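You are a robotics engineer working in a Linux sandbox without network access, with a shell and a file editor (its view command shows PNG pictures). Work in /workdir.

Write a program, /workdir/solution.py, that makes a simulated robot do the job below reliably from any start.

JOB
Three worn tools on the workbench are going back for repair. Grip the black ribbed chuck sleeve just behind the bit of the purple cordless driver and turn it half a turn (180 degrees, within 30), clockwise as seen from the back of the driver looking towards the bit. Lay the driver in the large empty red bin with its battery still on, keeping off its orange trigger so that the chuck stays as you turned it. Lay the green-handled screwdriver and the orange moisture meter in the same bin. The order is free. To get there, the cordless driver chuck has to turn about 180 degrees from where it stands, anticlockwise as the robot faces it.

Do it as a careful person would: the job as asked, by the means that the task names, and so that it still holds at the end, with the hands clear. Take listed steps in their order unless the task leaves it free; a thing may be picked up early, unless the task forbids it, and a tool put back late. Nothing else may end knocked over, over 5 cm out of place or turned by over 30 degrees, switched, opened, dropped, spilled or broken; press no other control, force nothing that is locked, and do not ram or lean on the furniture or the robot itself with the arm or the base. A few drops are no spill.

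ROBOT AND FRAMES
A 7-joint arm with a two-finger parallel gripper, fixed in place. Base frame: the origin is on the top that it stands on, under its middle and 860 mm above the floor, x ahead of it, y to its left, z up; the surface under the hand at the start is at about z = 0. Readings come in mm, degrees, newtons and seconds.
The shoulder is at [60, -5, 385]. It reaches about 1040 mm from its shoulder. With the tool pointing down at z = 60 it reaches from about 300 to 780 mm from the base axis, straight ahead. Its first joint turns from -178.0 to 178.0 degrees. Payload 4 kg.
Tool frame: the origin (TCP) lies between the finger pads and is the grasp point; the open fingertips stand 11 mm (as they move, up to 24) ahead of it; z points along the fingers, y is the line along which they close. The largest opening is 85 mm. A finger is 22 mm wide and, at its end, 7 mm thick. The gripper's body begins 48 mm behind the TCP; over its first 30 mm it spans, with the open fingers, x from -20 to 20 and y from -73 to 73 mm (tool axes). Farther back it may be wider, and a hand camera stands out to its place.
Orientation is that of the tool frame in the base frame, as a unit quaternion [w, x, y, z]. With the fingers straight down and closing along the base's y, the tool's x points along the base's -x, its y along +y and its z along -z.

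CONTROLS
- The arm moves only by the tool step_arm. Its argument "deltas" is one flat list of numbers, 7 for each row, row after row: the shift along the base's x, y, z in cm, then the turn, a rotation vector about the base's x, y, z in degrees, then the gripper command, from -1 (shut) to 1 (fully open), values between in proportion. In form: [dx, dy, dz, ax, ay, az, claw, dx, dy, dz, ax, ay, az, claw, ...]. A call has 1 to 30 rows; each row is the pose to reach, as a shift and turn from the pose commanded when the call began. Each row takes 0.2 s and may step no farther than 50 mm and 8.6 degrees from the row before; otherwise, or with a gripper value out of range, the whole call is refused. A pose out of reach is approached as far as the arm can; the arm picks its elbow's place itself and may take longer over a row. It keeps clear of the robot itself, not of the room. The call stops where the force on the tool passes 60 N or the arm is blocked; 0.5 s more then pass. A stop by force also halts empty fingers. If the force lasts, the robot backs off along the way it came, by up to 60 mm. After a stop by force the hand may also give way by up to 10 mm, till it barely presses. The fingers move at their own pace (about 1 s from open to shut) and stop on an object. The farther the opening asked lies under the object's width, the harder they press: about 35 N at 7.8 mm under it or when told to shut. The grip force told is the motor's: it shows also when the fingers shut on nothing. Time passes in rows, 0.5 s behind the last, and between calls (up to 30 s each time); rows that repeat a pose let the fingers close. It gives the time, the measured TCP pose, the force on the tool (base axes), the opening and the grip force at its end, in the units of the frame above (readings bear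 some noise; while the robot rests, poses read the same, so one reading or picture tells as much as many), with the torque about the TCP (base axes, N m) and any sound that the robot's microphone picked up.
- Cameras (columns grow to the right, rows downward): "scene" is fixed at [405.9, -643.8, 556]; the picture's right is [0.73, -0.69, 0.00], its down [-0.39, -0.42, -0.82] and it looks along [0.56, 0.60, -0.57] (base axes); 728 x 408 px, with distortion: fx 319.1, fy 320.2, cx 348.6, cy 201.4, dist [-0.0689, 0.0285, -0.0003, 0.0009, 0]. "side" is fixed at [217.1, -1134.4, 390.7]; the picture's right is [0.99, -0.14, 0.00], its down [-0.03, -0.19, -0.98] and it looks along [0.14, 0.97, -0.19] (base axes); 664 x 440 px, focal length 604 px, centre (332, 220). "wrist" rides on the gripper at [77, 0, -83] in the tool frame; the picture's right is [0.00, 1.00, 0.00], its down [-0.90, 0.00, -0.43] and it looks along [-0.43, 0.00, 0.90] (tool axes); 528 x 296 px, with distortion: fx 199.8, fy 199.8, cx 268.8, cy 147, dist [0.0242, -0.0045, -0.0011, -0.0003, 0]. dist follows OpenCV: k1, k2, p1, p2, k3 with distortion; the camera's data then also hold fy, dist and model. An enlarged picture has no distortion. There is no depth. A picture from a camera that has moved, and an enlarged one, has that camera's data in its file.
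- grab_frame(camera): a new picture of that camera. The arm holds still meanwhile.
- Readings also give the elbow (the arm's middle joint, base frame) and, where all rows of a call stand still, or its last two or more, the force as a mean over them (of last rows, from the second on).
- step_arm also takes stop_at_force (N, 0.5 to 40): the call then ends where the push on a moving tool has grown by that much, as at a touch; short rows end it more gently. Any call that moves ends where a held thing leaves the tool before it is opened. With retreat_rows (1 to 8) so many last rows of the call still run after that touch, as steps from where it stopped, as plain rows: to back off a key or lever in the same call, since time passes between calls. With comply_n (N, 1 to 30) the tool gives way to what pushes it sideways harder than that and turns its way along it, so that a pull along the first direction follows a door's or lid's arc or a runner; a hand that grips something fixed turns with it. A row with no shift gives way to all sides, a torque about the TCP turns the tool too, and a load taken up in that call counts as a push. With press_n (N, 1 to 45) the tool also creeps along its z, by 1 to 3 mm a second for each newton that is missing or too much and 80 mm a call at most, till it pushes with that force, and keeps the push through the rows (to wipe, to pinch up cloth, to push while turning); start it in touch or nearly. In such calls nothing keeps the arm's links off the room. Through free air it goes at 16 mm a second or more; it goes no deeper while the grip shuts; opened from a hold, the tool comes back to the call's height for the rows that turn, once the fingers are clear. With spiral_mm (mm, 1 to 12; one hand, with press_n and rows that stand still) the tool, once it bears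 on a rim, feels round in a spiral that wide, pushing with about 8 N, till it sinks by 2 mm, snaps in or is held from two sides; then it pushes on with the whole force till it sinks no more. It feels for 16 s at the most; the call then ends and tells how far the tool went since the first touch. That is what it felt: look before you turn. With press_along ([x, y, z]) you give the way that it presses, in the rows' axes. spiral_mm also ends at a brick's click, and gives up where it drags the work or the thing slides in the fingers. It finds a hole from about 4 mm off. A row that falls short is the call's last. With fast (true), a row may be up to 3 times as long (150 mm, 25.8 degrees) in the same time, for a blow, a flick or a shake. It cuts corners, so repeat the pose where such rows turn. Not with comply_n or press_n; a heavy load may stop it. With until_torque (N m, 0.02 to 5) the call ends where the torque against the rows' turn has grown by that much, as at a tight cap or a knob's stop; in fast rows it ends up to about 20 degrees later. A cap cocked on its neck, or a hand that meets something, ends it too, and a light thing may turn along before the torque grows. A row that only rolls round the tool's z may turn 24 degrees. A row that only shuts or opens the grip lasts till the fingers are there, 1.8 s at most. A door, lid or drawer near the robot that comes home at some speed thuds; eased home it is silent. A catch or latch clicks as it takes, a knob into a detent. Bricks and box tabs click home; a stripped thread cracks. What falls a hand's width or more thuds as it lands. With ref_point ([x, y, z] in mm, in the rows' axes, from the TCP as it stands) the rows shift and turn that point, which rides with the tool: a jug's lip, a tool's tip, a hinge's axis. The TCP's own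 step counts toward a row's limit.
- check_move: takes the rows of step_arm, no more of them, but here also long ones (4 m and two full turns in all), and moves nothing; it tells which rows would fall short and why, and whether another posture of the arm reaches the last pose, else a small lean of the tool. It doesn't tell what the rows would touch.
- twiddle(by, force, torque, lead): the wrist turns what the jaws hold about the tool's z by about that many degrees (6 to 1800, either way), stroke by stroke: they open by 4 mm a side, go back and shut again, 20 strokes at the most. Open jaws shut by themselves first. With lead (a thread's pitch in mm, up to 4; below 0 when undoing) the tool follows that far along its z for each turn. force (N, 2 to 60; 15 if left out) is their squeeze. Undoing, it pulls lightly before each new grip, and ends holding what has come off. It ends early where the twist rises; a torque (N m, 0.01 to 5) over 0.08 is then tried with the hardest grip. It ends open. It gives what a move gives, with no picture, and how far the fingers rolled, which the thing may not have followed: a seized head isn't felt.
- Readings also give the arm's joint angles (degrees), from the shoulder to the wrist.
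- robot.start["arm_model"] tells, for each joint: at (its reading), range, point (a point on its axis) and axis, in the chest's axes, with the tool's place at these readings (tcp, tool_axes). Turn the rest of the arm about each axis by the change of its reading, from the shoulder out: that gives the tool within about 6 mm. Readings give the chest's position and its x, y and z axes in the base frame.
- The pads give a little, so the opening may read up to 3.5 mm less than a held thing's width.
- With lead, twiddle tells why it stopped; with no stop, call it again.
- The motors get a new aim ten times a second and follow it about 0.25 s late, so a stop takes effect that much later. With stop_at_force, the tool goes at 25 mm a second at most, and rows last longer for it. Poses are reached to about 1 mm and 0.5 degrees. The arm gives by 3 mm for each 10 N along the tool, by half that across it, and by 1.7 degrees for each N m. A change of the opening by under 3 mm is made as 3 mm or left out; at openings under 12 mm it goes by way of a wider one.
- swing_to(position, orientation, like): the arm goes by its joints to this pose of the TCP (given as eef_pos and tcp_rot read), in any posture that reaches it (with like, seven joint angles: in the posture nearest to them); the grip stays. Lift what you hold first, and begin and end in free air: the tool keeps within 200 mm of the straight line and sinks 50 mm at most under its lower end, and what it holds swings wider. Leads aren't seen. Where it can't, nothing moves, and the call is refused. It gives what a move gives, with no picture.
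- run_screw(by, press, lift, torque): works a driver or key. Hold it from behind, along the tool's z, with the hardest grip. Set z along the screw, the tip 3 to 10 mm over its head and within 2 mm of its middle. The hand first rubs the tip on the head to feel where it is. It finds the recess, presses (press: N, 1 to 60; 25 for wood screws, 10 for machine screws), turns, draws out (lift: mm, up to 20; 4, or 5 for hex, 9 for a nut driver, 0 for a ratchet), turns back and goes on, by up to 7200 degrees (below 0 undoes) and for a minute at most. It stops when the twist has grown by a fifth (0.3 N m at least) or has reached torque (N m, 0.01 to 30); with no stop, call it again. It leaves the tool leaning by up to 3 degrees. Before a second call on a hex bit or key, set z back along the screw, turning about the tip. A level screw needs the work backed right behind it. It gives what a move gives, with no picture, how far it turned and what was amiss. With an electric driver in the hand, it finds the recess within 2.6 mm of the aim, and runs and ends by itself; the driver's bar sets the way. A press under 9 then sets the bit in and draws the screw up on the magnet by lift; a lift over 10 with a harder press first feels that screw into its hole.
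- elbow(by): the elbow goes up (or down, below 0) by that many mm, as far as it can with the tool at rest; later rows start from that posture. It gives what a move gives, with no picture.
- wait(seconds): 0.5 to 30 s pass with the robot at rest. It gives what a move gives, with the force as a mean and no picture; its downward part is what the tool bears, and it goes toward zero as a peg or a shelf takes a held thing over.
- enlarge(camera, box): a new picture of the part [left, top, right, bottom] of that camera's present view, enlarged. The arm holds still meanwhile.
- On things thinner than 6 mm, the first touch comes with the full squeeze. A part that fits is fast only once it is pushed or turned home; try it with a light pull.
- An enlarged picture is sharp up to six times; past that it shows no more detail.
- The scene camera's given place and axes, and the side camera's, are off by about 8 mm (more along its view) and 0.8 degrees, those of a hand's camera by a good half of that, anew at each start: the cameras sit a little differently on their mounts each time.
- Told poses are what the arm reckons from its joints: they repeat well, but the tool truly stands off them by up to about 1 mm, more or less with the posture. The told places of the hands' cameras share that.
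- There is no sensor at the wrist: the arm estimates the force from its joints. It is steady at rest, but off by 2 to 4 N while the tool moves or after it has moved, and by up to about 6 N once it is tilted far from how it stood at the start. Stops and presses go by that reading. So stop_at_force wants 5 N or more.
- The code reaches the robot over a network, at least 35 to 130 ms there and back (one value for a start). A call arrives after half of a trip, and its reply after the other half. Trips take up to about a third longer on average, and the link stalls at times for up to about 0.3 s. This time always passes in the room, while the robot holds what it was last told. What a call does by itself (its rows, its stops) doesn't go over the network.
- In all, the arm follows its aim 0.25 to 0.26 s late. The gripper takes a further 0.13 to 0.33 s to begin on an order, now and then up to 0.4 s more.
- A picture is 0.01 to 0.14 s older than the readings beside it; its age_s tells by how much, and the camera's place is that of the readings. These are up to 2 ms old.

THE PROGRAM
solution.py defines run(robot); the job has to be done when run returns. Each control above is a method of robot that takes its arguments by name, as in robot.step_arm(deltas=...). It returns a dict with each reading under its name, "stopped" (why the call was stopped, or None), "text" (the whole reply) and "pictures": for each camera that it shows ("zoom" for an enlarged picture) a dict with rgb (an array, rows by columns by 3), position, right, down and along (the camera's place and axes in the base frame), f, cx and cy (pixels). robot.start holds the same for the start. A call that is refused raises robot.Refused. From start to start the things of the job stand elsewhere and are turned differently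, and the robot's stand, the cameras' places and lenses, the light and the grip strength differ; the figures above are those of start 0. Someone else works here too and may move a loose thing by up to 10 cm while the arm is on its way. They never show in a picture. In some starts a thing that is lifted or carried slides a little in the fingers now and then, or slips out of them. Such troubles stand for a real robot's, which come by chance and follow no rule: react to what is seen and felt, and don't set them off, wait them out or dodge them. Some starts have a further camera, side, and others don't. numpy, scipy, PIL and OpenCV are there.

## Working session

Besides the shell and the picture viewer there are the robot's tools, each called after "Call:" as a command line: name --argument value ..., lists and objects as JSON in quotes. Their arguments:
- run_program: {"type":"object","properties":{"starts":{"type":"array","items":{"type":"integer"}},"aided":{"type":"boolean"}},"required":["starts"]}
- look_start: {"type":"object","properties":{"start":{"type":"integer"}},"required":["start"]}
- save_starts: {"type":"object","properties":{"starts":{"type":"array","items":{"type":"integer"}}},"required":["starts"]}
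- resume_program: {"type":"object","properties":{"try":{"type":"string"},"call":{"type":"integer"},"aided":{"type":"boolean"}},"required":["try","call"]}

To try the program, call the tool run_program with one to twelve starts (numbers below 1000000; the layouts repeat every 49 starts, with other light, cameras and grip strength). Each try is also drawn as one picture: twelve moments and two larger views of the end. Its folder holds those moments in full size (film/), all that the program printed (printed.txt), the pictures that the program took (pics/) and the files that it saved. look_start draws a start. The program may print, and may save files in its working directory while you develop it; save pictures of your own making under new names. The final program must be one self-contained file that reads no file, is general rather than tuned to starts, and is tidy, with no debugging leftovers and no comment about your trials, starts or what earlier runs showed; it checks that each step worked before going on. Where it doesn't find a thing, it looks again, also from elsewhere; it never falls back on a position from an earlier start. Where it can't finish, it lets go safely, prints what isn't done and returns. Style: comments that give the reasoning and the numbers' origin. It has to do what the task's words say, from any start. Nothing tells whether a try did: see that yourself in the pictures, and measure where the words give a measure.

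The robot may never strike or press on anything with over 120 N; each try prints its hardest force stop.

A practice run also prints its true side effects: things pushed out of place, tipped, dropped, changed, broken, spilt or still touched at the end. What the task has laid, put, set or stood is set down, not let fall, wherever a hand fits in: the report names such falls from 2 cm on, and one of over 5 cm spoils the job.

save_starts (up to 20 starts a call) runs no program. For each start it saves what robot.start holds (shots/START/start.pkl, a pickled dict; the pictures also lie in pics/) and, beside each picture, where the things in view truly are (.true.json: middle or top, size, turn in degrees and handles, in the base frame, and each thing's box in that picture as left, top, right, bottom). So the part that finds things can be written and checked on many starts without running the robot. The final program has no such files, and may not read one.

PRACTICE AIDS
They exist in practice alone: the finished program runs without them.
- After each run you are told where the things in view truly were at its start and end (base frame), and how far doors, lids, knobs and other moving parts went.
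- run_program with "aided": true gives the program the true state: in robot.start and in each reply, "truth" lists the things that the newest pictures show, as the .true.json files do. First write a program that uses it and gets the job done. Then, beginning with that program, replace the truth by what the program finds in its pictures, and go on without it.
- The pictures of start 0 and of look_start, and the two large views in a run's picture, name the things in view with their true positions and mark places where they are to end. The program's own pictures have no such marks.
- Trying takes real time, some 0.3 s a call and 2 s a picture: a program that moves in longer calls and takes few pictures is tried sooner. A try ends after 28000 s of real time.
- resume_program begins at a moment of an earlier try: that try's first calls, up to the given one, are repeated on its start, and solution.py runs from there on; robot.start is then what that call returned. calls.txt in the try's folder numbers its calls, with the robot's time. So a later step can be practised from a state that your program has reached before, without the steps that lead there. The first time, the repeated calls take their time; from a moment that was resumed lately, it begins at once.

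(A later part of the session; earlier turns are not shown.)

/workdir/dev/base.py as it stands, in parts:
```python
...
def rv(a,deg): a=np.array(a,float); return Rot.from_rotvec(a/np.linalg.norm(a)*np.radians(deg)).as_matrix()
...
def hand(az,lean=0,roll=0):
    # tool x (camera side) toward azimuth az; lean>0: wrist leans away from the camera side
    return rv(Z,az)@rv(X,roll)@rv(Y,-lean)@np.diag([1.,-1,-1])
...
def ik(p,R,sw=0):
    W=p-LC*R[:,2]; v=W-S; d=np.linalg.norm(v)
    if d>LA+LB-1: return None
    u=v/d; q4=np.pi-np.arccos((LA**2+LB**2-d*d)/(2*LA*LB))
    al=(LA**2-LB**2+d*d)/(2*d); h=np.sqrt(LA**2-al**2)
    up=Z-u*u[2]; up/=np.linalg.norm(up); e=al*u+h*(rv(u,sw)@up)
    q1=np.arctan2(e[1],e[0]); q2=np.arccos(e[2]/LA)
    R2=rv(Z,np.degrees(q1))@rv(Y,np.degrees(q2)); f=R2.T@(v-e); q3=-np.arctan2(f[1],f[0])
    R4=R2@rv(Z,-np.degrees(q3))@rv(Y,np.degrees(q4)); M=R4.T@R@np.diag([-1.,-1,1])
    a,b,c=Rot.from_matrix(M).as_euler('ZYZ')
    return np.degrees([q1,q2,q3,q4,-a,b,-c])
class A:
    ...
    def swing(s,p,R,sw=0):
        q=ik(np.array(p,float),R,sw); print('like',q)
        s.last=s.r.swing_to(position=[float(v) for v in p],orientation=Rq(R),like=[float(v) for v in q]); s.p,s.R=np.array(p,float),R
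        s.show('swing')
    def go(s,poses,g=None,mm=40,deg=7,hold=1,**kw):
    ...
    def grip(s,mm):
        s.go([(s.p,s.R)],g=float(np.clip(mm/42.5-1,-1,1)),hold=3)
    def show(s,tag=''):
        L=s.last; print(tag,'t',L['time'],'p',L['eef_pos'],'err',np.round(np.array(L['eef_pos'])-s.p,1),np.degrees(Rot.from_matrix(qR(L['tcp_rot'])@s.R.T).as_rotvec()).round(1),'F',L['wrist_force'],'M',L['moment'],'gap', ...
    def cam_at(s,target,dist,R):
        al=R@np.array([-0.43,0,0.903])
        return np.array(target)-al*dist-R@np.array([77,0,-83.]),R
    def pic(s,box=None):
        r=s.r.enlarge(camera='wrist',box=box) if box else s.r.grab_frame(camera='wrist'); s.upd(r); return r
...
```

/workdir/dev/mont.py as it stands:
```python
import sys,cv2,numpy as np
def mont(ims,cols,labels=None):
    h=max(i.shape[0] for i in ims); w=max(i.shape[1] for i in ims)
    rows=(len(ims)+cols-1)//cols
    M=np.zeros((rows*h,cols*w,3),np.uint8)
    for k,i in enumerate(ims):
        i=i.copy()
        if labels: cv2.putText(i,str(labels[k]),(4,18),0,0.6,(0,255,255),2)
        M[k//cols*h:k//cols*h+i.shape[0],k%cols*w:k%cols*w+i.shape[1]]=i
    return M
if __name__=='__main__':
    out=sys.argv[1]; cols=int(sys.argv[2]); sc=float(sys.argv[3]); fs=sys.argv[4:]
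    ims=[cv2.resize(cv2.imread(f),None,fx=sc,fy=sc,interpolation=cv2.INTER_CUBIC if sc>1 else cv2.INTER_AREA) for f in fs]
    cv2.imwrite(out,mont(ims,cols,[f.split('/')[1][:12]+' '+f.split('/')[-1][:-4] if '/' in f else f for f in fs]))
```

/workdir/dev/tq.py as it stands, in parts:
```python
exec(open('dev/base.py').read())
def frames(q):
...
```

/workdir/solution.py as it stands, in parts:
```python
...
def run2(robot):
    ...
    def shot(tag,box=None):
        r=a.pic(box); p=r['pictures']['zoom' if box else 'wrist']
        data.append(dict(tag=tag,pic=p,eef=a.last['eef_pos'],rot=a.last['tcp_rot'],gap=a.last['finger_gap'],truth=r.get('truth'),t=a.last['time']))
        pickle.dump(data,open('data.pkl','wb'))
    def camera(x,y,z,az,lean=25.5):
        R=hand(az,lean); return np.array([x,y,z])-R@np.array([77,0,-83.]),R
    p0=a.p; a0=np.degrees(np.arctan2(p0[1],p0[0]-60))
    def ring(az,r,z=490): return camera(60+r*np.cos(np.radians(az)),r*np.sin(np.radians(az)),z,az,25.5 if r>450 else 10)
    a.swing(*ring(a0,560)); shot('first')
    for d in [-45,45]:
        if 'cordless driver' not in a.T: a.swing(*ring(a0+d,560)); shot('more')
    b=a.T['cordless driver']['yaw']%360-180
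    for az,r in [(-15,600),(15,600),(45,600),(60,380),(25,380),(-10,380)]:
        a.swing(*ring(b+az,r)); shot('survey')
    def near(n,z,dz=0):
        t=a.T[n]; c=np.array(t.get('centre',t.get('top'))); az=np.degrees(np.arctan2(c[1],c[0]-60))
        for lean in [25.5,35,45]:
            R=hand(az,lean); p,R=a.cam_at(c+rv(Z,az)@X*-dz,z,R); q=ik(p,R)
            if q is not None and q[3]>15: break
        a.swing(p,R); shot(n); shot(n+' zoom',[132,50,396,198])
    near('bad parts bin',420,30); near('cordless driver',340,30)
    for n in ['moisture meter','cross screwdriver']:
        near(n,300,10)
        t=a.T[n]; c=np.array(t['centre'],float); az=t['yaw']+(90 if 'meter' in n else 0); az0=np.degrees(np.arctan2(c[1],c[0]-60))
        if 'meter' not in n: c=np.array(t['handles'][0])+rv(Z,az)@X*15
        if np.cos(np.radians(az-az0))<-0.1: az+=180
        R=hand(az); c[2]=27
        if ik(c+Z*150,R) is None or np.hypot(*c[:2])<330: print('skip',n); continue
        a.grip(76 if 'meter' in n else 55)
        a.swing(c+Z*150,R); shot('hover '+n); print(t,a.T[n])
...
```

View /workdir/runs/008_start1/film.png

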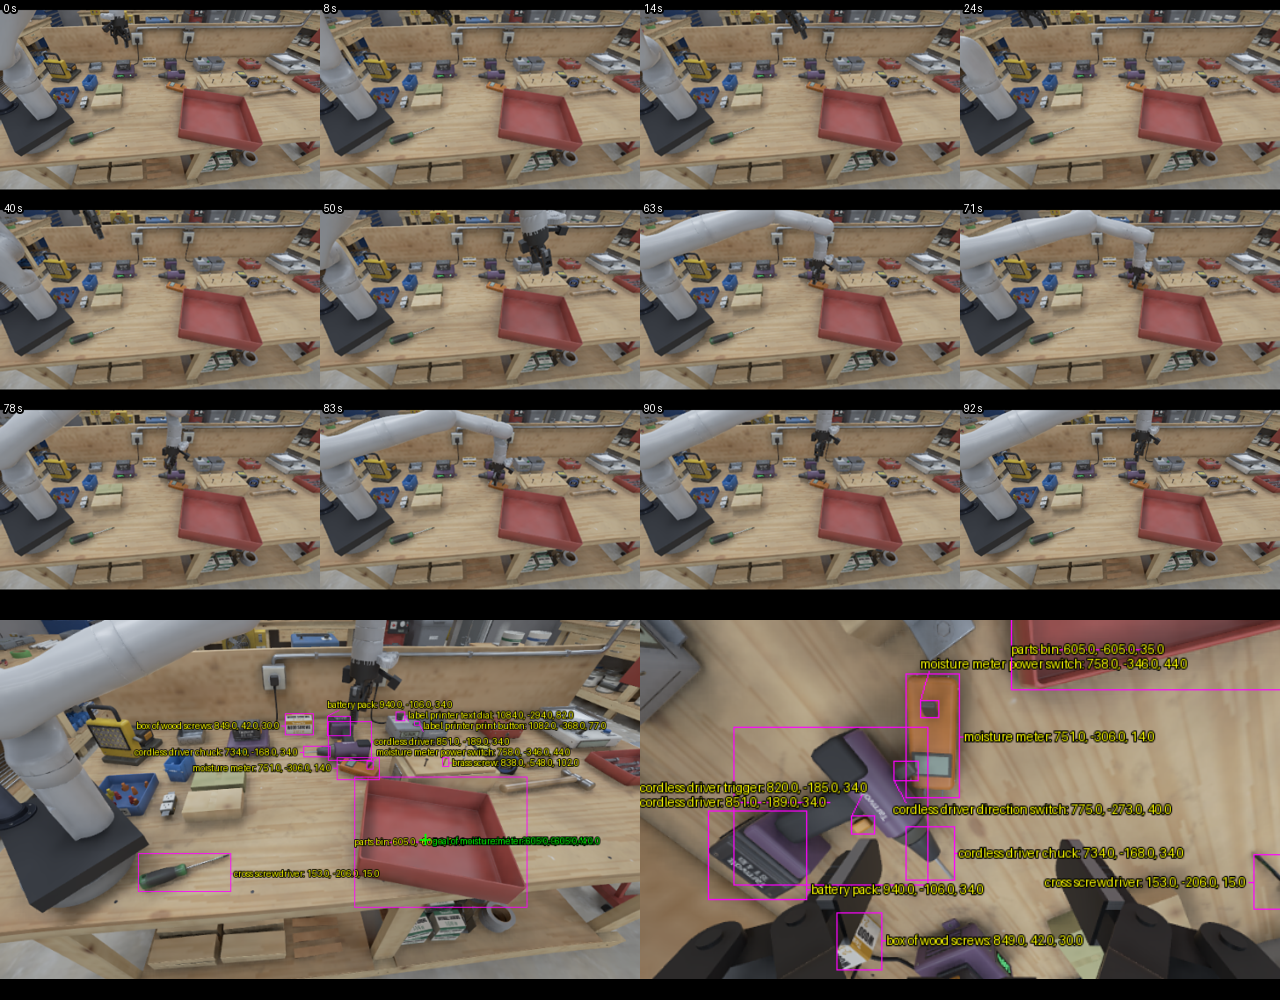

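```bash
cd /workdir; grep -v like runs/008_start1/log.txt | sed -n 10,24p | cut -c1-230; grep like runs/008_start7/log.txt; grep like runs/008_start24/log.txt; ls runs/008_start1/pics | grep png | tr '\n' ' '; python3 dev/mont.py dev/m1.png 3 1 $(ls runs/008_start1/pics/*.png | grep -v 000_ | sed -n '7,18p')
```

```text
swing t 55.1 p [669.0, -288.3, 206.1] err [-0.3 -0.1  0.1] [ 0.1 -0.2 -0.1] F [-0.6, -0.4, -0.7] M [0.01, -0.1, 0.07] gap 85.2 0.1 q [-25.4, 44.7, 0.3, 84.5, -1.4, 25.1, 1.2] {}
swing t 61.1 p [708.4, -307.2, 176.8] err [-0.6 -0.2 -0.2] [0.2 0.  0.2] F [0.5, -0.7, 0.6] M [0.07, 0.14, 0.01] gap 76.4 0.1 q [-25.1, 73.6, 2.6, 19.5, -2.5, 86.9, -50.8] {}
{'name': 'moisture meter', 'centre': [709.0, -307.0, 14.0], 'size': [56.0, 143.0, 28.0], 'yaw': 13.0, 'tilt': 0, 'foot_top_z': [0.0, 28.0]} {'name': 'moisture meter', 'centre': [709.0, -307.0, 14.0], 'size': [56.0, 143.0, 28.0], '
{'name': 'moisture meter', 'centre': [740.0, -305.0, 14.0], 'size': [56.0, 143.0, 28.0], 'yaw': 12.0, 'tilt': 0, 'foot_top_z': [0.0, 28.0]}
down t 64.6 p [712.1, -308.4, 32.6] err [ 3.1 -1.4  5.6] [ 0.2 -0.9  0.2] F [1.1, 0.6, 6.3] M [0.07, 0.03, 0.0] gap 79.2 2.8 q [-25.2, 82.8, 2.6, 24.7, -3.3, 71.7, -50.3] {}
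shut t 70.8 p [710.0, -308.4, 32.4] err [ 1.  -1.4  5.4] [-0.3 -0.  -0.1] F [-0.7, -0.9, 6.3] M [0.2, 0.15, 0.06] gap 30.0 16.1 q [-24.8, 83.3, 3.1, 23.8, -3.0, 72.9, -51.0] {'mean force': [-0.36, -0.67, 6.24]}
{'name': 'moisture meter', 'centre': [729.0, -308.0, 14.0], 'size': [56.0, 143.0, 28.0], 'yaw': 13.0, 'tilt': 0, 'foot_top_z': [0.0, 28.0]}
lift t 72.7 p [708.9, -306.7, 56.9] err [-0.1  0.3 -0.1] [-0.2  0.1 -0. ] F [0.7, 0.2, -0.8] M [-0.07, 0.2, -0.04] gap 30.0 16.1 q [-24.8, 80.8, 3.1, 24.8, -2.9, 74.5, -51.0] {'mean force': [0.48, 0.13, -0.73]}
carry t 75.5 p [709.1, -306.8, 126.9] err [ 0.1  0.2 -0.1] [-0.2  0.1 -0. ] F [-0.4, 1.4, -0.6] M [-0.16, -0.03, 0.06] gap 30.0 16.0 q [-24.8, 75.9, 3.2, 23.3, -3.0, 80.9, -51.0] {'mean force': [-0.55, 0.59, -0.55]}
{'name': 'moisture meter', 'centre': [730.0, -308.0, 14.0], 'size': [56.0, 143.0, 28.0], 'yaw': 13.0, 'tilt': 0, 'foot_top_z': [0.0, 28.0]}
carry t 78.0 p [663.7, -285.5, 156.7] err [-0.1  0.1 -0.3] [-0.2  0.1 -0. ] F [1.4, -0.8, -0.9] M [0.09, 0.25, 0.01] gap 30.0 15.6 q [-25.4, 62.8, -0.1, 47.8, 0.4, 69.5, -51.8] {'mean force': [1.15, -0.78, -1.01]}
{'name': 'moisture meter', 'centre': [730.0, -308.0, 14.0], 'size': [56.0, 143.0, 28.0], 'yaw': 13.0, 'tilt': 0, 'foot_top_z': [0.0, 28.0]}
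carry t 80.5 p [709.4, -306.9, 126.9] err [ 0.4  0.1 -0.1] [-0.2  0.1 -0. ] F [-0.6, -0.3, 0.4] M [0.0, -0.09, -0.08] gap 30.0 16.6 q [-25.2, 76.0, 0.6, 23.1, -0.3, 80.9, -51.6] {'mean force': [-0.66, -0.14, -0.06]}
{'name': 'moisture meter', 'centre': [730.0, -308.0, 14.0], 'size': [56.0, 143.0, 28.0], 'yaw': 13.0, 'tilt': 0, 'foot_top_z': [0.0, 28.0]}
carry t 83.5 p [708.9, -307.2, 56.9] err [-0.1 -0.2 -0.1] [-0.2  0.1 -0. ] F [-0.4, 0.0, 0.8] M [-0.01, 0.03, -0.04] gap 30.0 16.5 q [-25.2, 81.0, 0.8, 24.5, -0.6, 74.6, -51.5] {'mean force': [-0.23, 0.23, 0.5]}
like [-20.66  14.74  -0.    99.82  -0.    39.94   0.  ]
like [-15.    19.76  -0.    92.62   0.    42.12  -0.  ]
like [15.   19.76  0.   92.62 -0.   42.12  0.  ]
like [45.   19.76  0.   92.62 -0.   42.12  0.  ]
like [-120.      4.3  -180.    113.79    0.     60.5     0.  ]
like [-155.      4.3   180.    113.79   -0.     60.5    -0.  ]
    s.last=s.r.swing_to(position=[float(v) for v in p],orientation=Rq(R),like=[float(v) for v in q]); s.p,s.R=np.array(p,float),R
like [11.4  14.74 -0.   99.82  0.   39.94 -0.  ]
like [-60.    19.76  -0.    92.62   0.    42.12   0.  ]
like [-30.    19.76   0.    92.62  -0.    42.12  -0.  ]
like [ 0.   19.76 -0.   92.62 -0.   42.12 -0.  ]
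like [-165.      4.3  -180.    113.79    0.     60.5    -0.  ]
like [160.     4.3  180.   113.79  -0.    60.5    0.  ]
like [125.     4.3  180.   113.79   0.    60.5   -0.  ]
like [-48.87  49.66  -0.    58.46   0.    36.88  -0.  ]
    s.last=s.r.swing_to(position=[float(v) for v in p],orientation=Rq(R),like=[float(v) for v in q]); s.p,s.R=np.array(p,float),R
000_scene.png 000_side.png 000_wrist.png 003_wrist.png 005_wrist.png 008_wrist.png 010_wrist.png 013_wrist.png 016_wrist.png 018_wrist.png 021_wrist.png 022_zoom.png 024_wrist.png 025_zoom.png 027_wrist.png 028_zoom.png 032_wrist.png 035_wrist.png 039_wrist.png 042_wrist.png 045_wrist.png 047_wrist.png 050_wrist.png 
```

View /workdir/dev/m1.png

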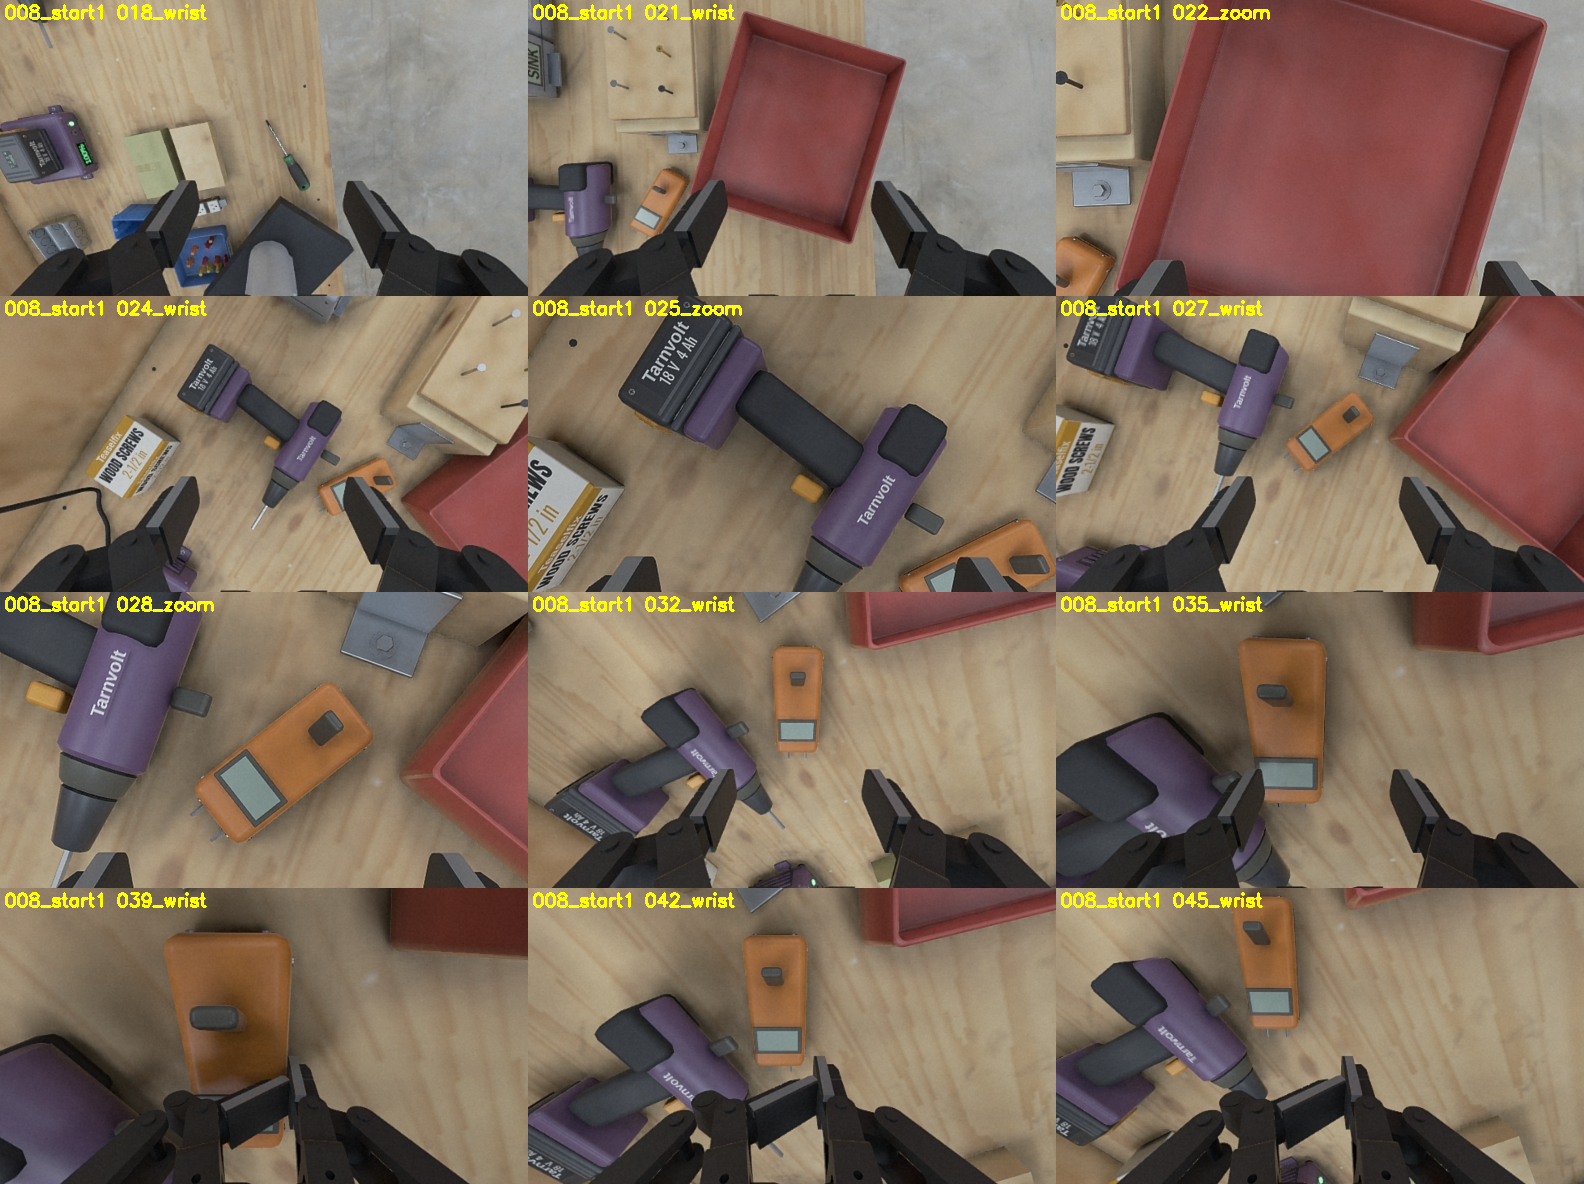

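```bash
cd /workdir; python3 - <<'E'
s=open('dev/base.py').read()
s=s.replace("""    q1=np.arctan2(e[1],e[0]); q2=np.arccos(e[2]/LA)
""","""    q1=np.arctan2(e[1],e[0]); q2=np.arccos(e[2]/LA)
    if e[:2]@v[:2]<0 and sw==0: q1=np.arctan2(v[1],v[0]); q2=-q2
""")
open('dev/base.py','w').write(s)
E
cat > dev/e5.py <<'E'
def run(robot):
    import io,contextlib
    log=open('log.txt','w')
    with contextlib.redirect_stdout(log):
        try: run2(robot)
        except Exception as e:
            import traceback; traceback.print_exc(file=log)
    log.close()
def run2(robot):
    a=A(robot); data=[]
    def shot(tag,box=None):
        r=a.pic(box); p=r['pictures']['zoom' if box else 'wrist']
        data.append(dict(tag=tag,pic=p,eef=a.last['eef_pos'],rot=a.last['tcp_rot'],gap=a.last['finger_gap'],truth=r.get('truth'),t=a.last['time']))
        pickle.dump(data,open('data.pkl','wb'))
    def camera(x,y,z,az,lean=25.5):
        R=hand(az,lean); return np.array([x,y,z])-R@np.array([77,0,-83.]),R
    p0=a.p; a0=np.degrees(np.arctan2(p0[1],p0[0]-60))
    def ring(az,r,z=470): return camera(60+r*np.cos(np.radians(az)),r*np.sin(np.radians(az)),z,az,25.5 if r>500 else 5)
    a.swing(*ring(a0,560)); shot('first')
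    for d in [-45,45]:
        if 'cordless driver' not in a.T: a.swing(*ring(a0+d,560)); shot('more')
    b=a.T['cordless driver']['yaw']%360-180
    for az,r in [(-12,680),(13,680),(38,680),(55,450),(22,450),(-12,450)]:
        a.go([ring(b+az,r)]); a.show(); shot('survey')
    if abs(p0[0]-516)<2 or abs(p0[0]-485)<2:
        for c in ['scene','side']:
            P=robot.start['pictures'][c]
            for az in [0,90,-90]:
                a.go([(np.array([500,0,230.]),hand(az))]); d=a.p+Z*80-P['position']; u=P['cx']+P['f']*(d@P['right'])/(d@P['along']); v=P['cy']+P['f']*(d@P['down'])/(d@P['along']); w=P['f']*230/(d@P['along'])
                try: 
                    r=robot.enlarge(camera=c,box=[float(x) for x in (u-w,v-w*.6,u+w,v+w*.6)]); data.append(dict(tag='hand',pic=r['pictures']['zoom'],eef=a.last['eef_pos'],rot=a.last['tcp_rot'],gap=a.last['finger_gap']))
                except Exception as e: print(e)
        a.go([(np.array([450,-330,300.]),hand(-40))])
        for g in [0,20,40,60,85]: a.grip(g); shot('fingers')
    def near(n,z,dz=0):
        t=a.T[n]; c=np.array(t.get('centre',t.get('top'))); az=np.degrees(np.arctan2(c[1],c[0]-60))
        for lean in [25.5,15,5,-5,-15,35,45]:
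            R=hand(az,lean); p,R=a.cam_at(c+rv(Z,az)@X*-dz,z,R); q=ik(p,R)
            if q is not None and 15<q[3]<135 and q[5]>10: break
        a.go([(p,R)]); a.show(); shot(n); shot(n+' zoom',[132,50,396,198])
    near('bad parts bin',420,30); near('cordless driver',340,30)
    for n in ['moisture meter','cross screwdriver']:
        a.go([(a.p*[1,1,0]+Z*250,a.R)])
        near(n,300,10)
        for att in range(3):
            t=a.T[n]; c=np.array(t['centre'],float); az=t['yaw']+(90 if 'meter' in n else 0); az0=np.degrees(np.arctan2(c[1],c[0]-60))
            if 'meter' not in n: c=np.array(t['handles'][0])+rv(Z,az)@X*15
            if np.cos(np.radians(az-az0))<0: az+=180
            R=hand(az); c[2]=27
            if ik(c+Z*150,R) is None or np.hypot(c[0]-60,c[1])<270: print('skip',n); c=None; break
            a.grip(76 if 'meter' in n else 55)
            for h in [150,120,90,65,45]:
                a.go([(c+Z*h,R)]); shot('hover '+n); print(h,a.T[n]['centre'],a.T[n]['yaw'])
                if np.linalg.norm(np.subtract(t['centre'],a.T[n]['centre']))>3: print('MOVED',t['centre']); break
            else: break
            a.go([(c+Z*150,R)])
        if c is None: continue
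        P=lambda: print(n,a.T[n]['centre'],a.T[n]['yaw'],a.T[n]['tilt'])
        a.go([(c,R)],mm=10); a.show('down'); a.grip(0); a.show('shut'); shot('shut '+n); P()
        a.go([(c+Z*30,R)],mm=10,hold=3); a.show('lift')
        for d in [[0,0,100],[-30,0,130],[0,0,100],[0,0,30]]:
            a.go([(c+rv(Z,az0)@d,R)],mm=10,hold=3); a.show('carry'); shot('carry '+n); P()
        a.go([(c+Z*0.5,R)],mm=5,hold=3); a.show('put'); a.grip(76 if 'meter' in n else 55); a.go([(c+Z*200,R)]); a.grip(85)
    shot('end')
E
cat dev/base.py dev/e5.py > solution.py
```

```text
(no output)
```

Call:
run_program --starts '[7,9,10,24,33,37]' --aided true

```text
start 7: the program ran to its end; ended at 133 s after 106 calls; force stops 1, the hardest at 64 N; side effects: cross screwdriver was let fall 3 cm into its place; picture: runs/009_start7/film.png
truly, at the start (base frame, mm): cordless driver chuck middle [637.0, 400.0, 34.0], turned to -0.0 degrees (shut 0.0, open 360.0); cross screwdriver middle [355.0, 13.0, 15.0], turned 161.0 degrees; bad parts bin top [919.0, -11.0, 4.0], turned -109.0 degrees; cordless driver middle [735.0, 467.0, 34.0], turned 180.0 degrees; moisture meter middle [568.0, 185.0, 14.0], turned -20.0 degrees; moisture meter power switch middle [554.0, 147.0, 44.0], turned to -0.0 degrees (shut 0.0, open 50.0)
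truly, at the end (base frame, mm): cordless driver chuck middle [637.0, 400.0, 34.0], turned to -0.0 degrees (shut 0.0, open 360.0); cross screwdriver middle [366.0, 12.0, 15.0], turned 164.0 degrees; bad parts bin top [919.0, -11.0, 4.0], turned -109.0 degrees; cordless driver middle [735.0, 467.0, 34.0], turned 180.0 degrees; moisture meter middle [568.0, 185.0, 14.0], turned -20.0 degrees; moisture meter power switch middle [554.0, 146.0, 44.0], turned to -0.0 degrees (shut 0.0, open 50.0); pine block middle [290.0, 170.0, 19.0], turned 1.0 degrees; treated block middle [290.0, 280.0, 19.0], turned 1.0 degrees; duplex receptacle middle [150.0, 190.0, 13.0], turned 5.0 degrees
truly, parts that move: cordless driver chuck turns from 0 (shut) to 360 (open) degrees: -0 at the start, -0 to -0 on the way, -0 at the end; moisture meter power switch turns from 0 (shut) to 50 (open) degrees: -0 at the start, -0 to -0 on the way, -0 at the end; black screw slides from 0 (shut) to 25 (open) mm: 0 at the start, 0 to 0 on the way, 0 at the end; first nail slides from 0 (shut) to 25 (open) mm: 0 at the start, 0 to 0 on the way, 0 at the end; cordless driver direction switch turns from 0 (shut) to 50 (open) degrees: 0 at the start, 0 to 0 on the way, 0 at the end; brass screw slides from 0 (shut) to 25 (open) mm: 0 at the start, 0 to 0 on the way, 0 at the end; second nail slides from 0 (shut) to 25 (open) mm: 0 at the start, 0 to 0 on the way, 0 at the end; zinc screw slides from 0 (shut) to 25 (open) mm: 0 at the start, 0 to 0 on the way, 0 at the end

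start 9: the program ran to its end; ended at 66 s after 56 calls; force stops 0; side effects: none; picture: runs/009_start9/film.png
truly, at the start (base frame, mm): cordless driver chuck middle [400.0, -537.0, 34.0], turned to -0.0 degrees (shut 0.0, open 360.0); cross screwdriver middle [14.0, -508.0, 15.0], turned -150.0 degrees; bad parts bin top [-1.0, -745.0, 4.0], turned 90.0 degrees; cordless driver middle [467.0, -635.0, 34.0], turned 90.0 degrees; moisture meter middle [73.0, -250.0, 14.0], turned -175.0 degrees; cordless driver direction switch middle [355.0, -640.0, 40.0], turned to 0.0 degrees (shut 0.0, open 50.0); moisture meter power switch middle [69.0, -210.0, 44.0], turned to -0.0 degrees (shut 0.0, open 50.0); black screw middle [205.0, -820.0, 102.0], slid to 0.0 (shut 0.0, open 25.0); pine block middle [170.0, -190.0, 19.0], turned -89.0 degrees; first nail middle [275.0, -830.0, 102.0], slid to 0.0 (shut 0.0, open 25.0)
truly, at the end (base frame, mm): cordless driver chuck middle [400.0, -537.0, 34.0], turned to -0.0 degrees (shut 0.0, open 360.0); cross screwdriver middle [14.0, -508.0, 15.0], turned -150.0 degrees; bad parts bin top [-1.0, -745.0, 4.0], turned 90.0 degrees; cordless driver middle [467.0, -635.0, 34.0], turned 90.0 degrees; moisture meter middle [73.0, -250.0, 14.0], turned -175.0 degrees; moisture meter power switch middle [69.0, -210.0, 44.0], turned to -0.0 degrees (shut 0.0, open 50.0); parts bin middle [-1.0, -745.0, 35.0], turned 90.0 degrees; pine block middle [170.0, -190.0, 19.0], turned -89.0 degrees; black screw middle [205.0, -820.0, 102.0], slid to 0.0 (shut 0.0, open 25.0); cordless driver direction switch middle [355.0, -640.0, 40.0], turned to 0.0 degrees (shut 0.0, open 50.0); first nail middle [275.0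, -830.0, 102.0], slid to 0.0 (shut 0.0, open 25.0); treated block middle [280.0, -190.0, 19.0], turned -89.0 degrees; brass screw middle [205.0, -880.0, 102.0], slid to 0.0 (shut 0.0, open 25.0)
truly, parts that move: cordless driver chuck turns from 0 (shut) to 360 (open) degrees: -0 at the start, -0 to -0 on the way, -0 at the end; cordless driver direction switch turns from 0 (shut) to 50 (open) degrees: 0 at the start, 0 to 0 on the way, 0 at the end; moisture meter power switch turns from 0 (shut) to 50 (open) degrees: -0 at the start, -0 to -0 on the way, -0 at the end; black screw slides from 0 (shut) to 25 (open) mm: 0 at the start, 0 to 0 on the way, 0 at the end; first nail slides from 0 (shut) to 25 (open) mm: 0 at the start, 0 to 0 on the way, 0 at the end; brass screw slides from 0 (shut) to 25 (open) mm: 0 at the start, 0 to 0 on the way, 0 at the end; second nail slides from 0 (shut) to 25 (open) mm: 0 at the start, 0 to 0 on the way, 0 at the end; zinc screw slides from 0 (shut) to 25 (open) mm: 0 at the start, 0 to 0 on the way, 0 at the end

start 10: the program ran to its end; ended at 140 s after 106 calls; force stops 0; side effects: none; picture: runs/009_start10/film.png
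truly, at the start (base frame, mm): cordless driver chuck middle [537.0, 400.0, 34.0], turned to -0.0 degrees (shut 0.0, open 360.0); cross screwdriver middle [327.0, -44.0, 15.0], turned 120.0 degrees; bad parts bin top [644.0, 8.0, 4.0], turned 54.0 degrees; cordless driver middle [635.0, 467.0, 34.0], turned 180.0 degrees; moisture meter middle [440.0, 360.0, 14.0], turned 134.0 degrees; moisture meter power switch middle [470.0, 389.0, 44.0], turned to -0.0 degrees (shut 0.0, open 50.0); cordless driver direction switch middle [640.0, 354.0, 40.0], turned to 0.0 degrees (shut 0.0, open 50.0); parts bin middle [644.0, 8.0, 35.0], turned 54.0 degrees; black screw middle [820.0, 205.0, 102.0], slid to 0.0 (shut 0.0, open 25.0); cordless driver trigger middle [610.0, 449.0, 34.0], slid to -0.0 (shut 0.0, open 8.0); pine block middle [190.0, 170.0, 19.0], turned 1.0 degrees; first nail middle [830.0, 275.0, 102.0], slid to 0.0 (shut 0.0, open 25.0); treated block middle [190.0, 280.0, 19.0], turned 1.0 degrees; brass screw middle [880.0, 205.0, 102.0], slid to 0.0 (shut 0.0, open 25.0); battery pack middle [270.0, 500.0, 84.0], turned 0.0 degrees
truly, at the end (base frame, mm): cordless driver chuck middle [554.0, 415.0, 34.0], turned to 34.6 degrees (shut 0.0, open 360.0); cross screwdriver middle [327.0, -45.0, 15.0], turned 120.0 degrees; bad parts bin top [644.0, 8.0, 4.0], turned 54.0 degrees; cordless driver middle [656.0, 476.0, 34.0], turned 176.0 degrees; moisture meter middle [441.0, 360.0, 14.0], turned 134.0 degrees; pine block middle [190.0, 170.0, 19.0], turned 1.0 degrees; parts bin middle [644.0, 8.0, 35.0], turned 54.0 degrees; treated block middle [190.0, 280.0, 19.0], turned 1.0 degrees
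truly, parts that move: cordless driver chuck turns from 0 (shut) to 360 (open) degrees: -0 at the start, -0 to 34.6 on the way, 34.6 at the end; moisture meter power switch turns from 0 (shut) to 50 (open) degrees: -0 at the start, -0 to -0 on the way, -0 at the end; cordless driver direction switch turns from 0 (shut) to 50 (open) degrees: 0 at the start, 0 to 0 on the way, 0 at the end; black screw slides from 0 (shut) to 25 (open) mm: 0 at the start, 0 to 0 on the way, 0 at the end; cordless driver trigger slides from 0 (shut) to 8 (open) mm: -0 at the start, -0 to -0 on the way, -0 at the end; first nail slides from 0 (shut) to 25 (open) mm: 0 at the start, 0 to 0 on the way, 0 at the end; brass screw slides from 0 (shut) to 25 (open) mm: 0 at the start, 0 to 0 on the way, 0 at the end; second nail slides from 0 (shut) to 25 (open) mm: 0 at the start, 0 to 0 on the way, 0 at the end

start 24: the program ran to its end; ended at 41 s after 29 calls; force stops 0; side effects: none; picture: runs/009_start24/film.png
truly, at the start (base frame, mm): cordless driver chuck middle [769.0, -203.0, 34.0], turned to -0.0 degrees (shut 0.0, open 360.0); cross screwdriver middle [174.0, -218.0, 15.0], turned -86.0 degrees; bad parts bin top [660.0, -687.0, 4.0], turned -141.0 degrees; cordless driver middle [885.0, -225.0, 34.0], turned 135.0 degrees; moisture meter middle [769.0, -353.0, 14.0], turned 46.0 degrees; battery pack middle [651.0, 57.0, 84.0], turned -45.0 degrees; switch box middle [396.0, 113.0, 35.0], turned -55.0 degrees; work light power switch middle [348.0, 285.0, 94.0], turned to -0.0 degrees (shut 0.0, open 50.0); treated block middle [438.0, -42.0, 19.0], turned -44.0 degrees; wire nut middle [277.0, 129.0, 17.0], turned -55.0 degrees; duplex receptacle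 middle [276.0, -7.0, 13.0], turned -40.0 degrees; pine block middle [361.0, -120.0, 19.0], turned -44.0 degrees; battery charger plug middle [856.0, 106.0, 200.0], turned -45.0 degrees; square outlet box middle [552.0, 297.0, 20.0], turned -39.0 degrees; wire nut middle [236.0, 136.0, 17.0], turned 45.0 degrees; wire nut middle [216.0, 73.0, 17.0], turned -35.0 degrees
truly, at the end (base frame, mm): cordless driver chuck middle [769.0, -203.0, 34.0], turned to -0.0 degrees (shut 0.0, open 360.0); cross screwdriver middle [174.0, -218.0, 15.0], turned -86.0 degrees; bad parts bin top [660.0, -687.0, 4.0], turned -141.0 degrees; cordless driver middle [885.0, -225.0, 34.0], turned 135.0 degrees; moisture meter middle [769.0, -353.0, 14.0], turned 46.0 degrees; pine block middle [361.0, -120.0, 19.0], turned -44.0 degrees; duplex receptacle middle [276.0, -7.0, 13.0], turned -40.0 degrees; treated block middle [438.0, -42.0, 19.0], turned -44.0 degrees; wire nut middle [216.0, 73.0, 17.0], turned -35.0 degrees; wire nut middle [212.0, 99.0, 17.0], turned -143.0 degrees; wire nut middle [145.0, 113.0, 17.0], turned -34.0 degrees; wire nut middle [164.0, 130.0, 17.0], turned -23.0 degrees; parts bin middle [205.0, 134.0, 20.0], turned -45.0 degrees; wire nut middle [236.0, 136.0, 17.0], turned 45.0 degrees; wire nut middle [130.0, 133.0, 17.0], turned -63.0 degrees
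truly, parts that move: cordless driver chuck turns from 0 (shut) to 360 (open) degrees: -0 at the start, -0 to -0 on the way, -0 at the end; work light power switch turns from 0 (shut) to 50 (open) degrees: -0 at the start, -0 to -0 on the way, -0 at the end; moisture meter power switch turns from 0 (shut) to 50 (open) degrees: -0 at the start, -0 to -0 on the way, -0 at the end; cordless driver direction switch turns from 0 (shut) to 50 (open) degrees: 0 at the start, 0 to 0 on the way, 0 at the end; black screw slides from 0 (shut) to 25 (open) mm: 0 at the start, 0 to 0 on the way, 0 at the end; first nail slides from 0 (shut) to 25 (open) mm: 0 at the start, 0 to 0 on the way, 0 at the end; cordless driver trigger slides from 0 (shut) to 8 (open) mm: -0 at the start, -0 to -0 on the way, -0 at the end; brass screw slides from 0 (shut) to 25 (open) mm: 0 at the start, 0 to 0 on the way, 0 at the end

start 33: the program ran to its end; ended at 110 s after 93 calls; force stops 0; side effects: none; picture: runs/009_start33/film.png
truly, at the start (base frame, mm): cordless driver chuck middle [587.0, 400.0, 34.0], turned to -0.0 degrees (shut 0.0, open 360.0); cross screwdriver middle [442.0, 186.0, 15.0], turned -39.0 degrees; bad parts bin top [822.0, -36.0, 4.0], turned 86.0 degrees; cordless driver middle [685.0, 467.0, 34.0], turned 180.0 degrees; moisture meter middle [480.0, 399.0, 14.0], turned -133.0 degrees; pine block middle [240.0, 170.0, 19.0], turned 1.0 degrees; cordless driver direction switch middle [690.0, 354.0, 40.0], turned to 0.0 degrees (shut 0.0, open 50.0); moisture meter power switch middle [450.0, 427.0, 44.0], turned to -0.0 degrees (shut 0.0, open 50.0); treated block middle [240.0, 280.0, 19.0], turned 1.0 degrees; black screw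 middle [870.0, 205.0, 102.0], slid to 0.0 (shut 0.0, open 25.0)
truly, at the end (base frame, mm): cordless driver chuck middle [589.0, 403.0, 34.0], turned to 4.6 degrees (shut 0.0, open 360.0); cross screwdriver middle [495.0, 193.0, 15.0], turned -39.0 degrees; bad parts bin top [822.0, -36.0, 4.0], turned 86.0 degrees; cordless driver middle [687.0, 469.0, 34.0], turned 179.0 degrees; moisture meter middle [476.0, 402.0, 14.0], turned -128.0 degrees; moisture meter power switch middle [444.0, 427.0, 44.0], turned to 0.0 degrees (shut 0.0, open 50.0); pine block middle [240.0, 170.0, 19.0], turned 1.0 degrees; treated block middle [240.0, 280.0, 19.0], turned 1.0 degrees; cordless driver direction switch middle [691.0, 356.0, 40.0], turned to 0.0 degrees (shut 0.0, open 50.0); battery pack middle [320.0, 500.0, 84.0], turned 0.0 degrees; cordless driver trigger middle [662.0, 451.0, 34.0], slid to -0.0 (shut 0.0, open 8.0); duplex receptacle middle [100.0, 190.0, 13.0], turned 5.0 degrees; black screw middle [870.0, 205.0, 102.0], slid to 0.0 (shut 0.0, open 25.0); switch box middle [100.0, 360.0, 35.0], turned -10.0 degrees; first nail middle [880.0, 275.0, 102.0], slid to 0.0 (shut 0.0, open 25.0)
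truly, parts that move: cordless driver chuck turns from 0 (shut) to 360 (open) degrees: -0 at the start, -0 to 4.6 on the way, 4.6 at the end; cordless driver direction switch turns from 0 (shut) to 50 (open) degrees: 0 at the start, 0 to 0 on the way, 0 at the end; moisture meter power switch turns from 0 (shut) to 50 (open) degrees: -0 at the start, -0 to -0 on the way, 0 at the end; black screw slides from 0 (shut) to 25 (open) mm: 0 at the start, 0 to 0 on the way, 0 at the end; first nail slides from 0 (shut) to 25 (open) mm: 0 at the start, 0 to 0 on the way, 0 at the end; brass screw slides from 0 (shut) to 25 (open) mm: 0 at the start, 0 to 0 on the way, 0 at the end; second nail slides from 0 (shut) to 25 (open) mm: 0 at the start, 0 to 0 on the way, 0 at the end; zinc screw slides from 0 (shut) to 25 (open) mm: 0 at the start, 0 to 0 on the way, 0 at the end

start 37: the program ran to its end; ended at 109 s after 97 calls; force stops 0; side effects: none; picture: runs/009_start37/film.png
truly, at the start (base frame, mm): cordless driver chuck middle [687.0, 400.0, 34.0], turned to -0.0 degrees (shut 0.0, open 360.0); cross screwdriver middle [355.0, -58.0, 15.0], turned -166.0 degrees; bad parts bin top [863.0, -6.0, 4.0], turned 84.0 degrees; cordless driver middle [785.0, 467.0, 34.0], turned 180.0 degrees; moisture meter middle [521.0, 290.0, 14.0], turned 142.0 degrees; switch box middle [200.0, 360.0, 35.0], turned -10.0 degrees; battery pack middle [420.0, 500.0, 84.0], turned 0.0 degrees; work light power switch middle [45.0, 448.0, 94.0], turned to -0.0 degrees (shut 0.0, open 50.0); treated block middle [340.0, 280.0, 19.0], turned 1.0 degrees; wire nut middle [105.0, 286.0, 17.0], turned -10.0 degrees; duplex receptacle middle [200.0, 190.0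, 13.0], turned 5.0 degrees; pine block middle [340.0, 170.0, 19.0], turned 1.0 degrees; wire nut middle [101.0, 204.0, 17.0], turned 10.0 degrees; square outlet box middle [180.0, 600.0, 20.0], turned 6.0 degrees; moisture meter power switch middle [546.0, 322.0, 44.0], turned to -0.0 degrees (shut 0.0, open 50.0); battery charger plug middle [530.0, 680.0, 200.0], turned 0.0 degrees
truly, at the end (base frame, mm): cordless driver chuck middle [687.0, 400.0, 34.0], turned to -0.0 degrees (shut 0.0, open 360.0); cross screwdriver middle [355.0, -58.0, 15.0], turned -167.0 degrees; bad parts bin top [863.0, -6.0, 4.0], turned 84.0 degrees; cordless driver middle [785.0, 467.0, 34.0], turned 180.0 degrees; moisture meter middle [528.0, 219.0, 14.0], turned 144.0 degrees; pine block middle [340.0, 170.0, 19.0], turned 1.0 degrees; duplex receptacle middle [200.0, 190.0, 13.0], turned 5.0 degrees; moisture meter power switch middle [552.0, 253.0, 44.0], turned to -0.0 degrees (shut 0.0, open 50.0); treated block middle [340.0, 280.0, 19.0], turned 1.0 degrees; wire nut middle [101.0, 204.0, 17.0], turned 10.0 degrees
truly, parts that move: cordless driver chuck turns from 0 (shut) to 360 (open) degrees: -0 at the start, -0 to -0 on the way, -0 at the end; work light power switch turns from 0 (shut) to 50 (open) degrees: -0 at the start, -0 to -0 on the way, -0 at the end; moisture meter power switch turns from 0 (shut) to 50 (open) degrees: -0 at the start, -0 to -0 on the way, -0 at the end; black screw slides from 0 (shut) to 25 (open) mm: 0 at the start, 0 to 0 on the way, 0 at the end; cordless driver direction switch turns from 0 (shut) to 50 (open) degrees: 0 at the start, 0 to 0 on the way, 0 at the end; first nail slides from 0 (shut) to 25 (open) mm: 0 at the start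, 0 to 0 on the way, 0 at the end; brass screw slides from 0 (shut) to 25 (open) mm: 0 at the start, 0 to 0 on the way, 0 at the end; cordless driver trigger slides from 0 (shut) to 8 (open) mm: -0 at the start, -0 to -0 on the way, -0 at the end
```

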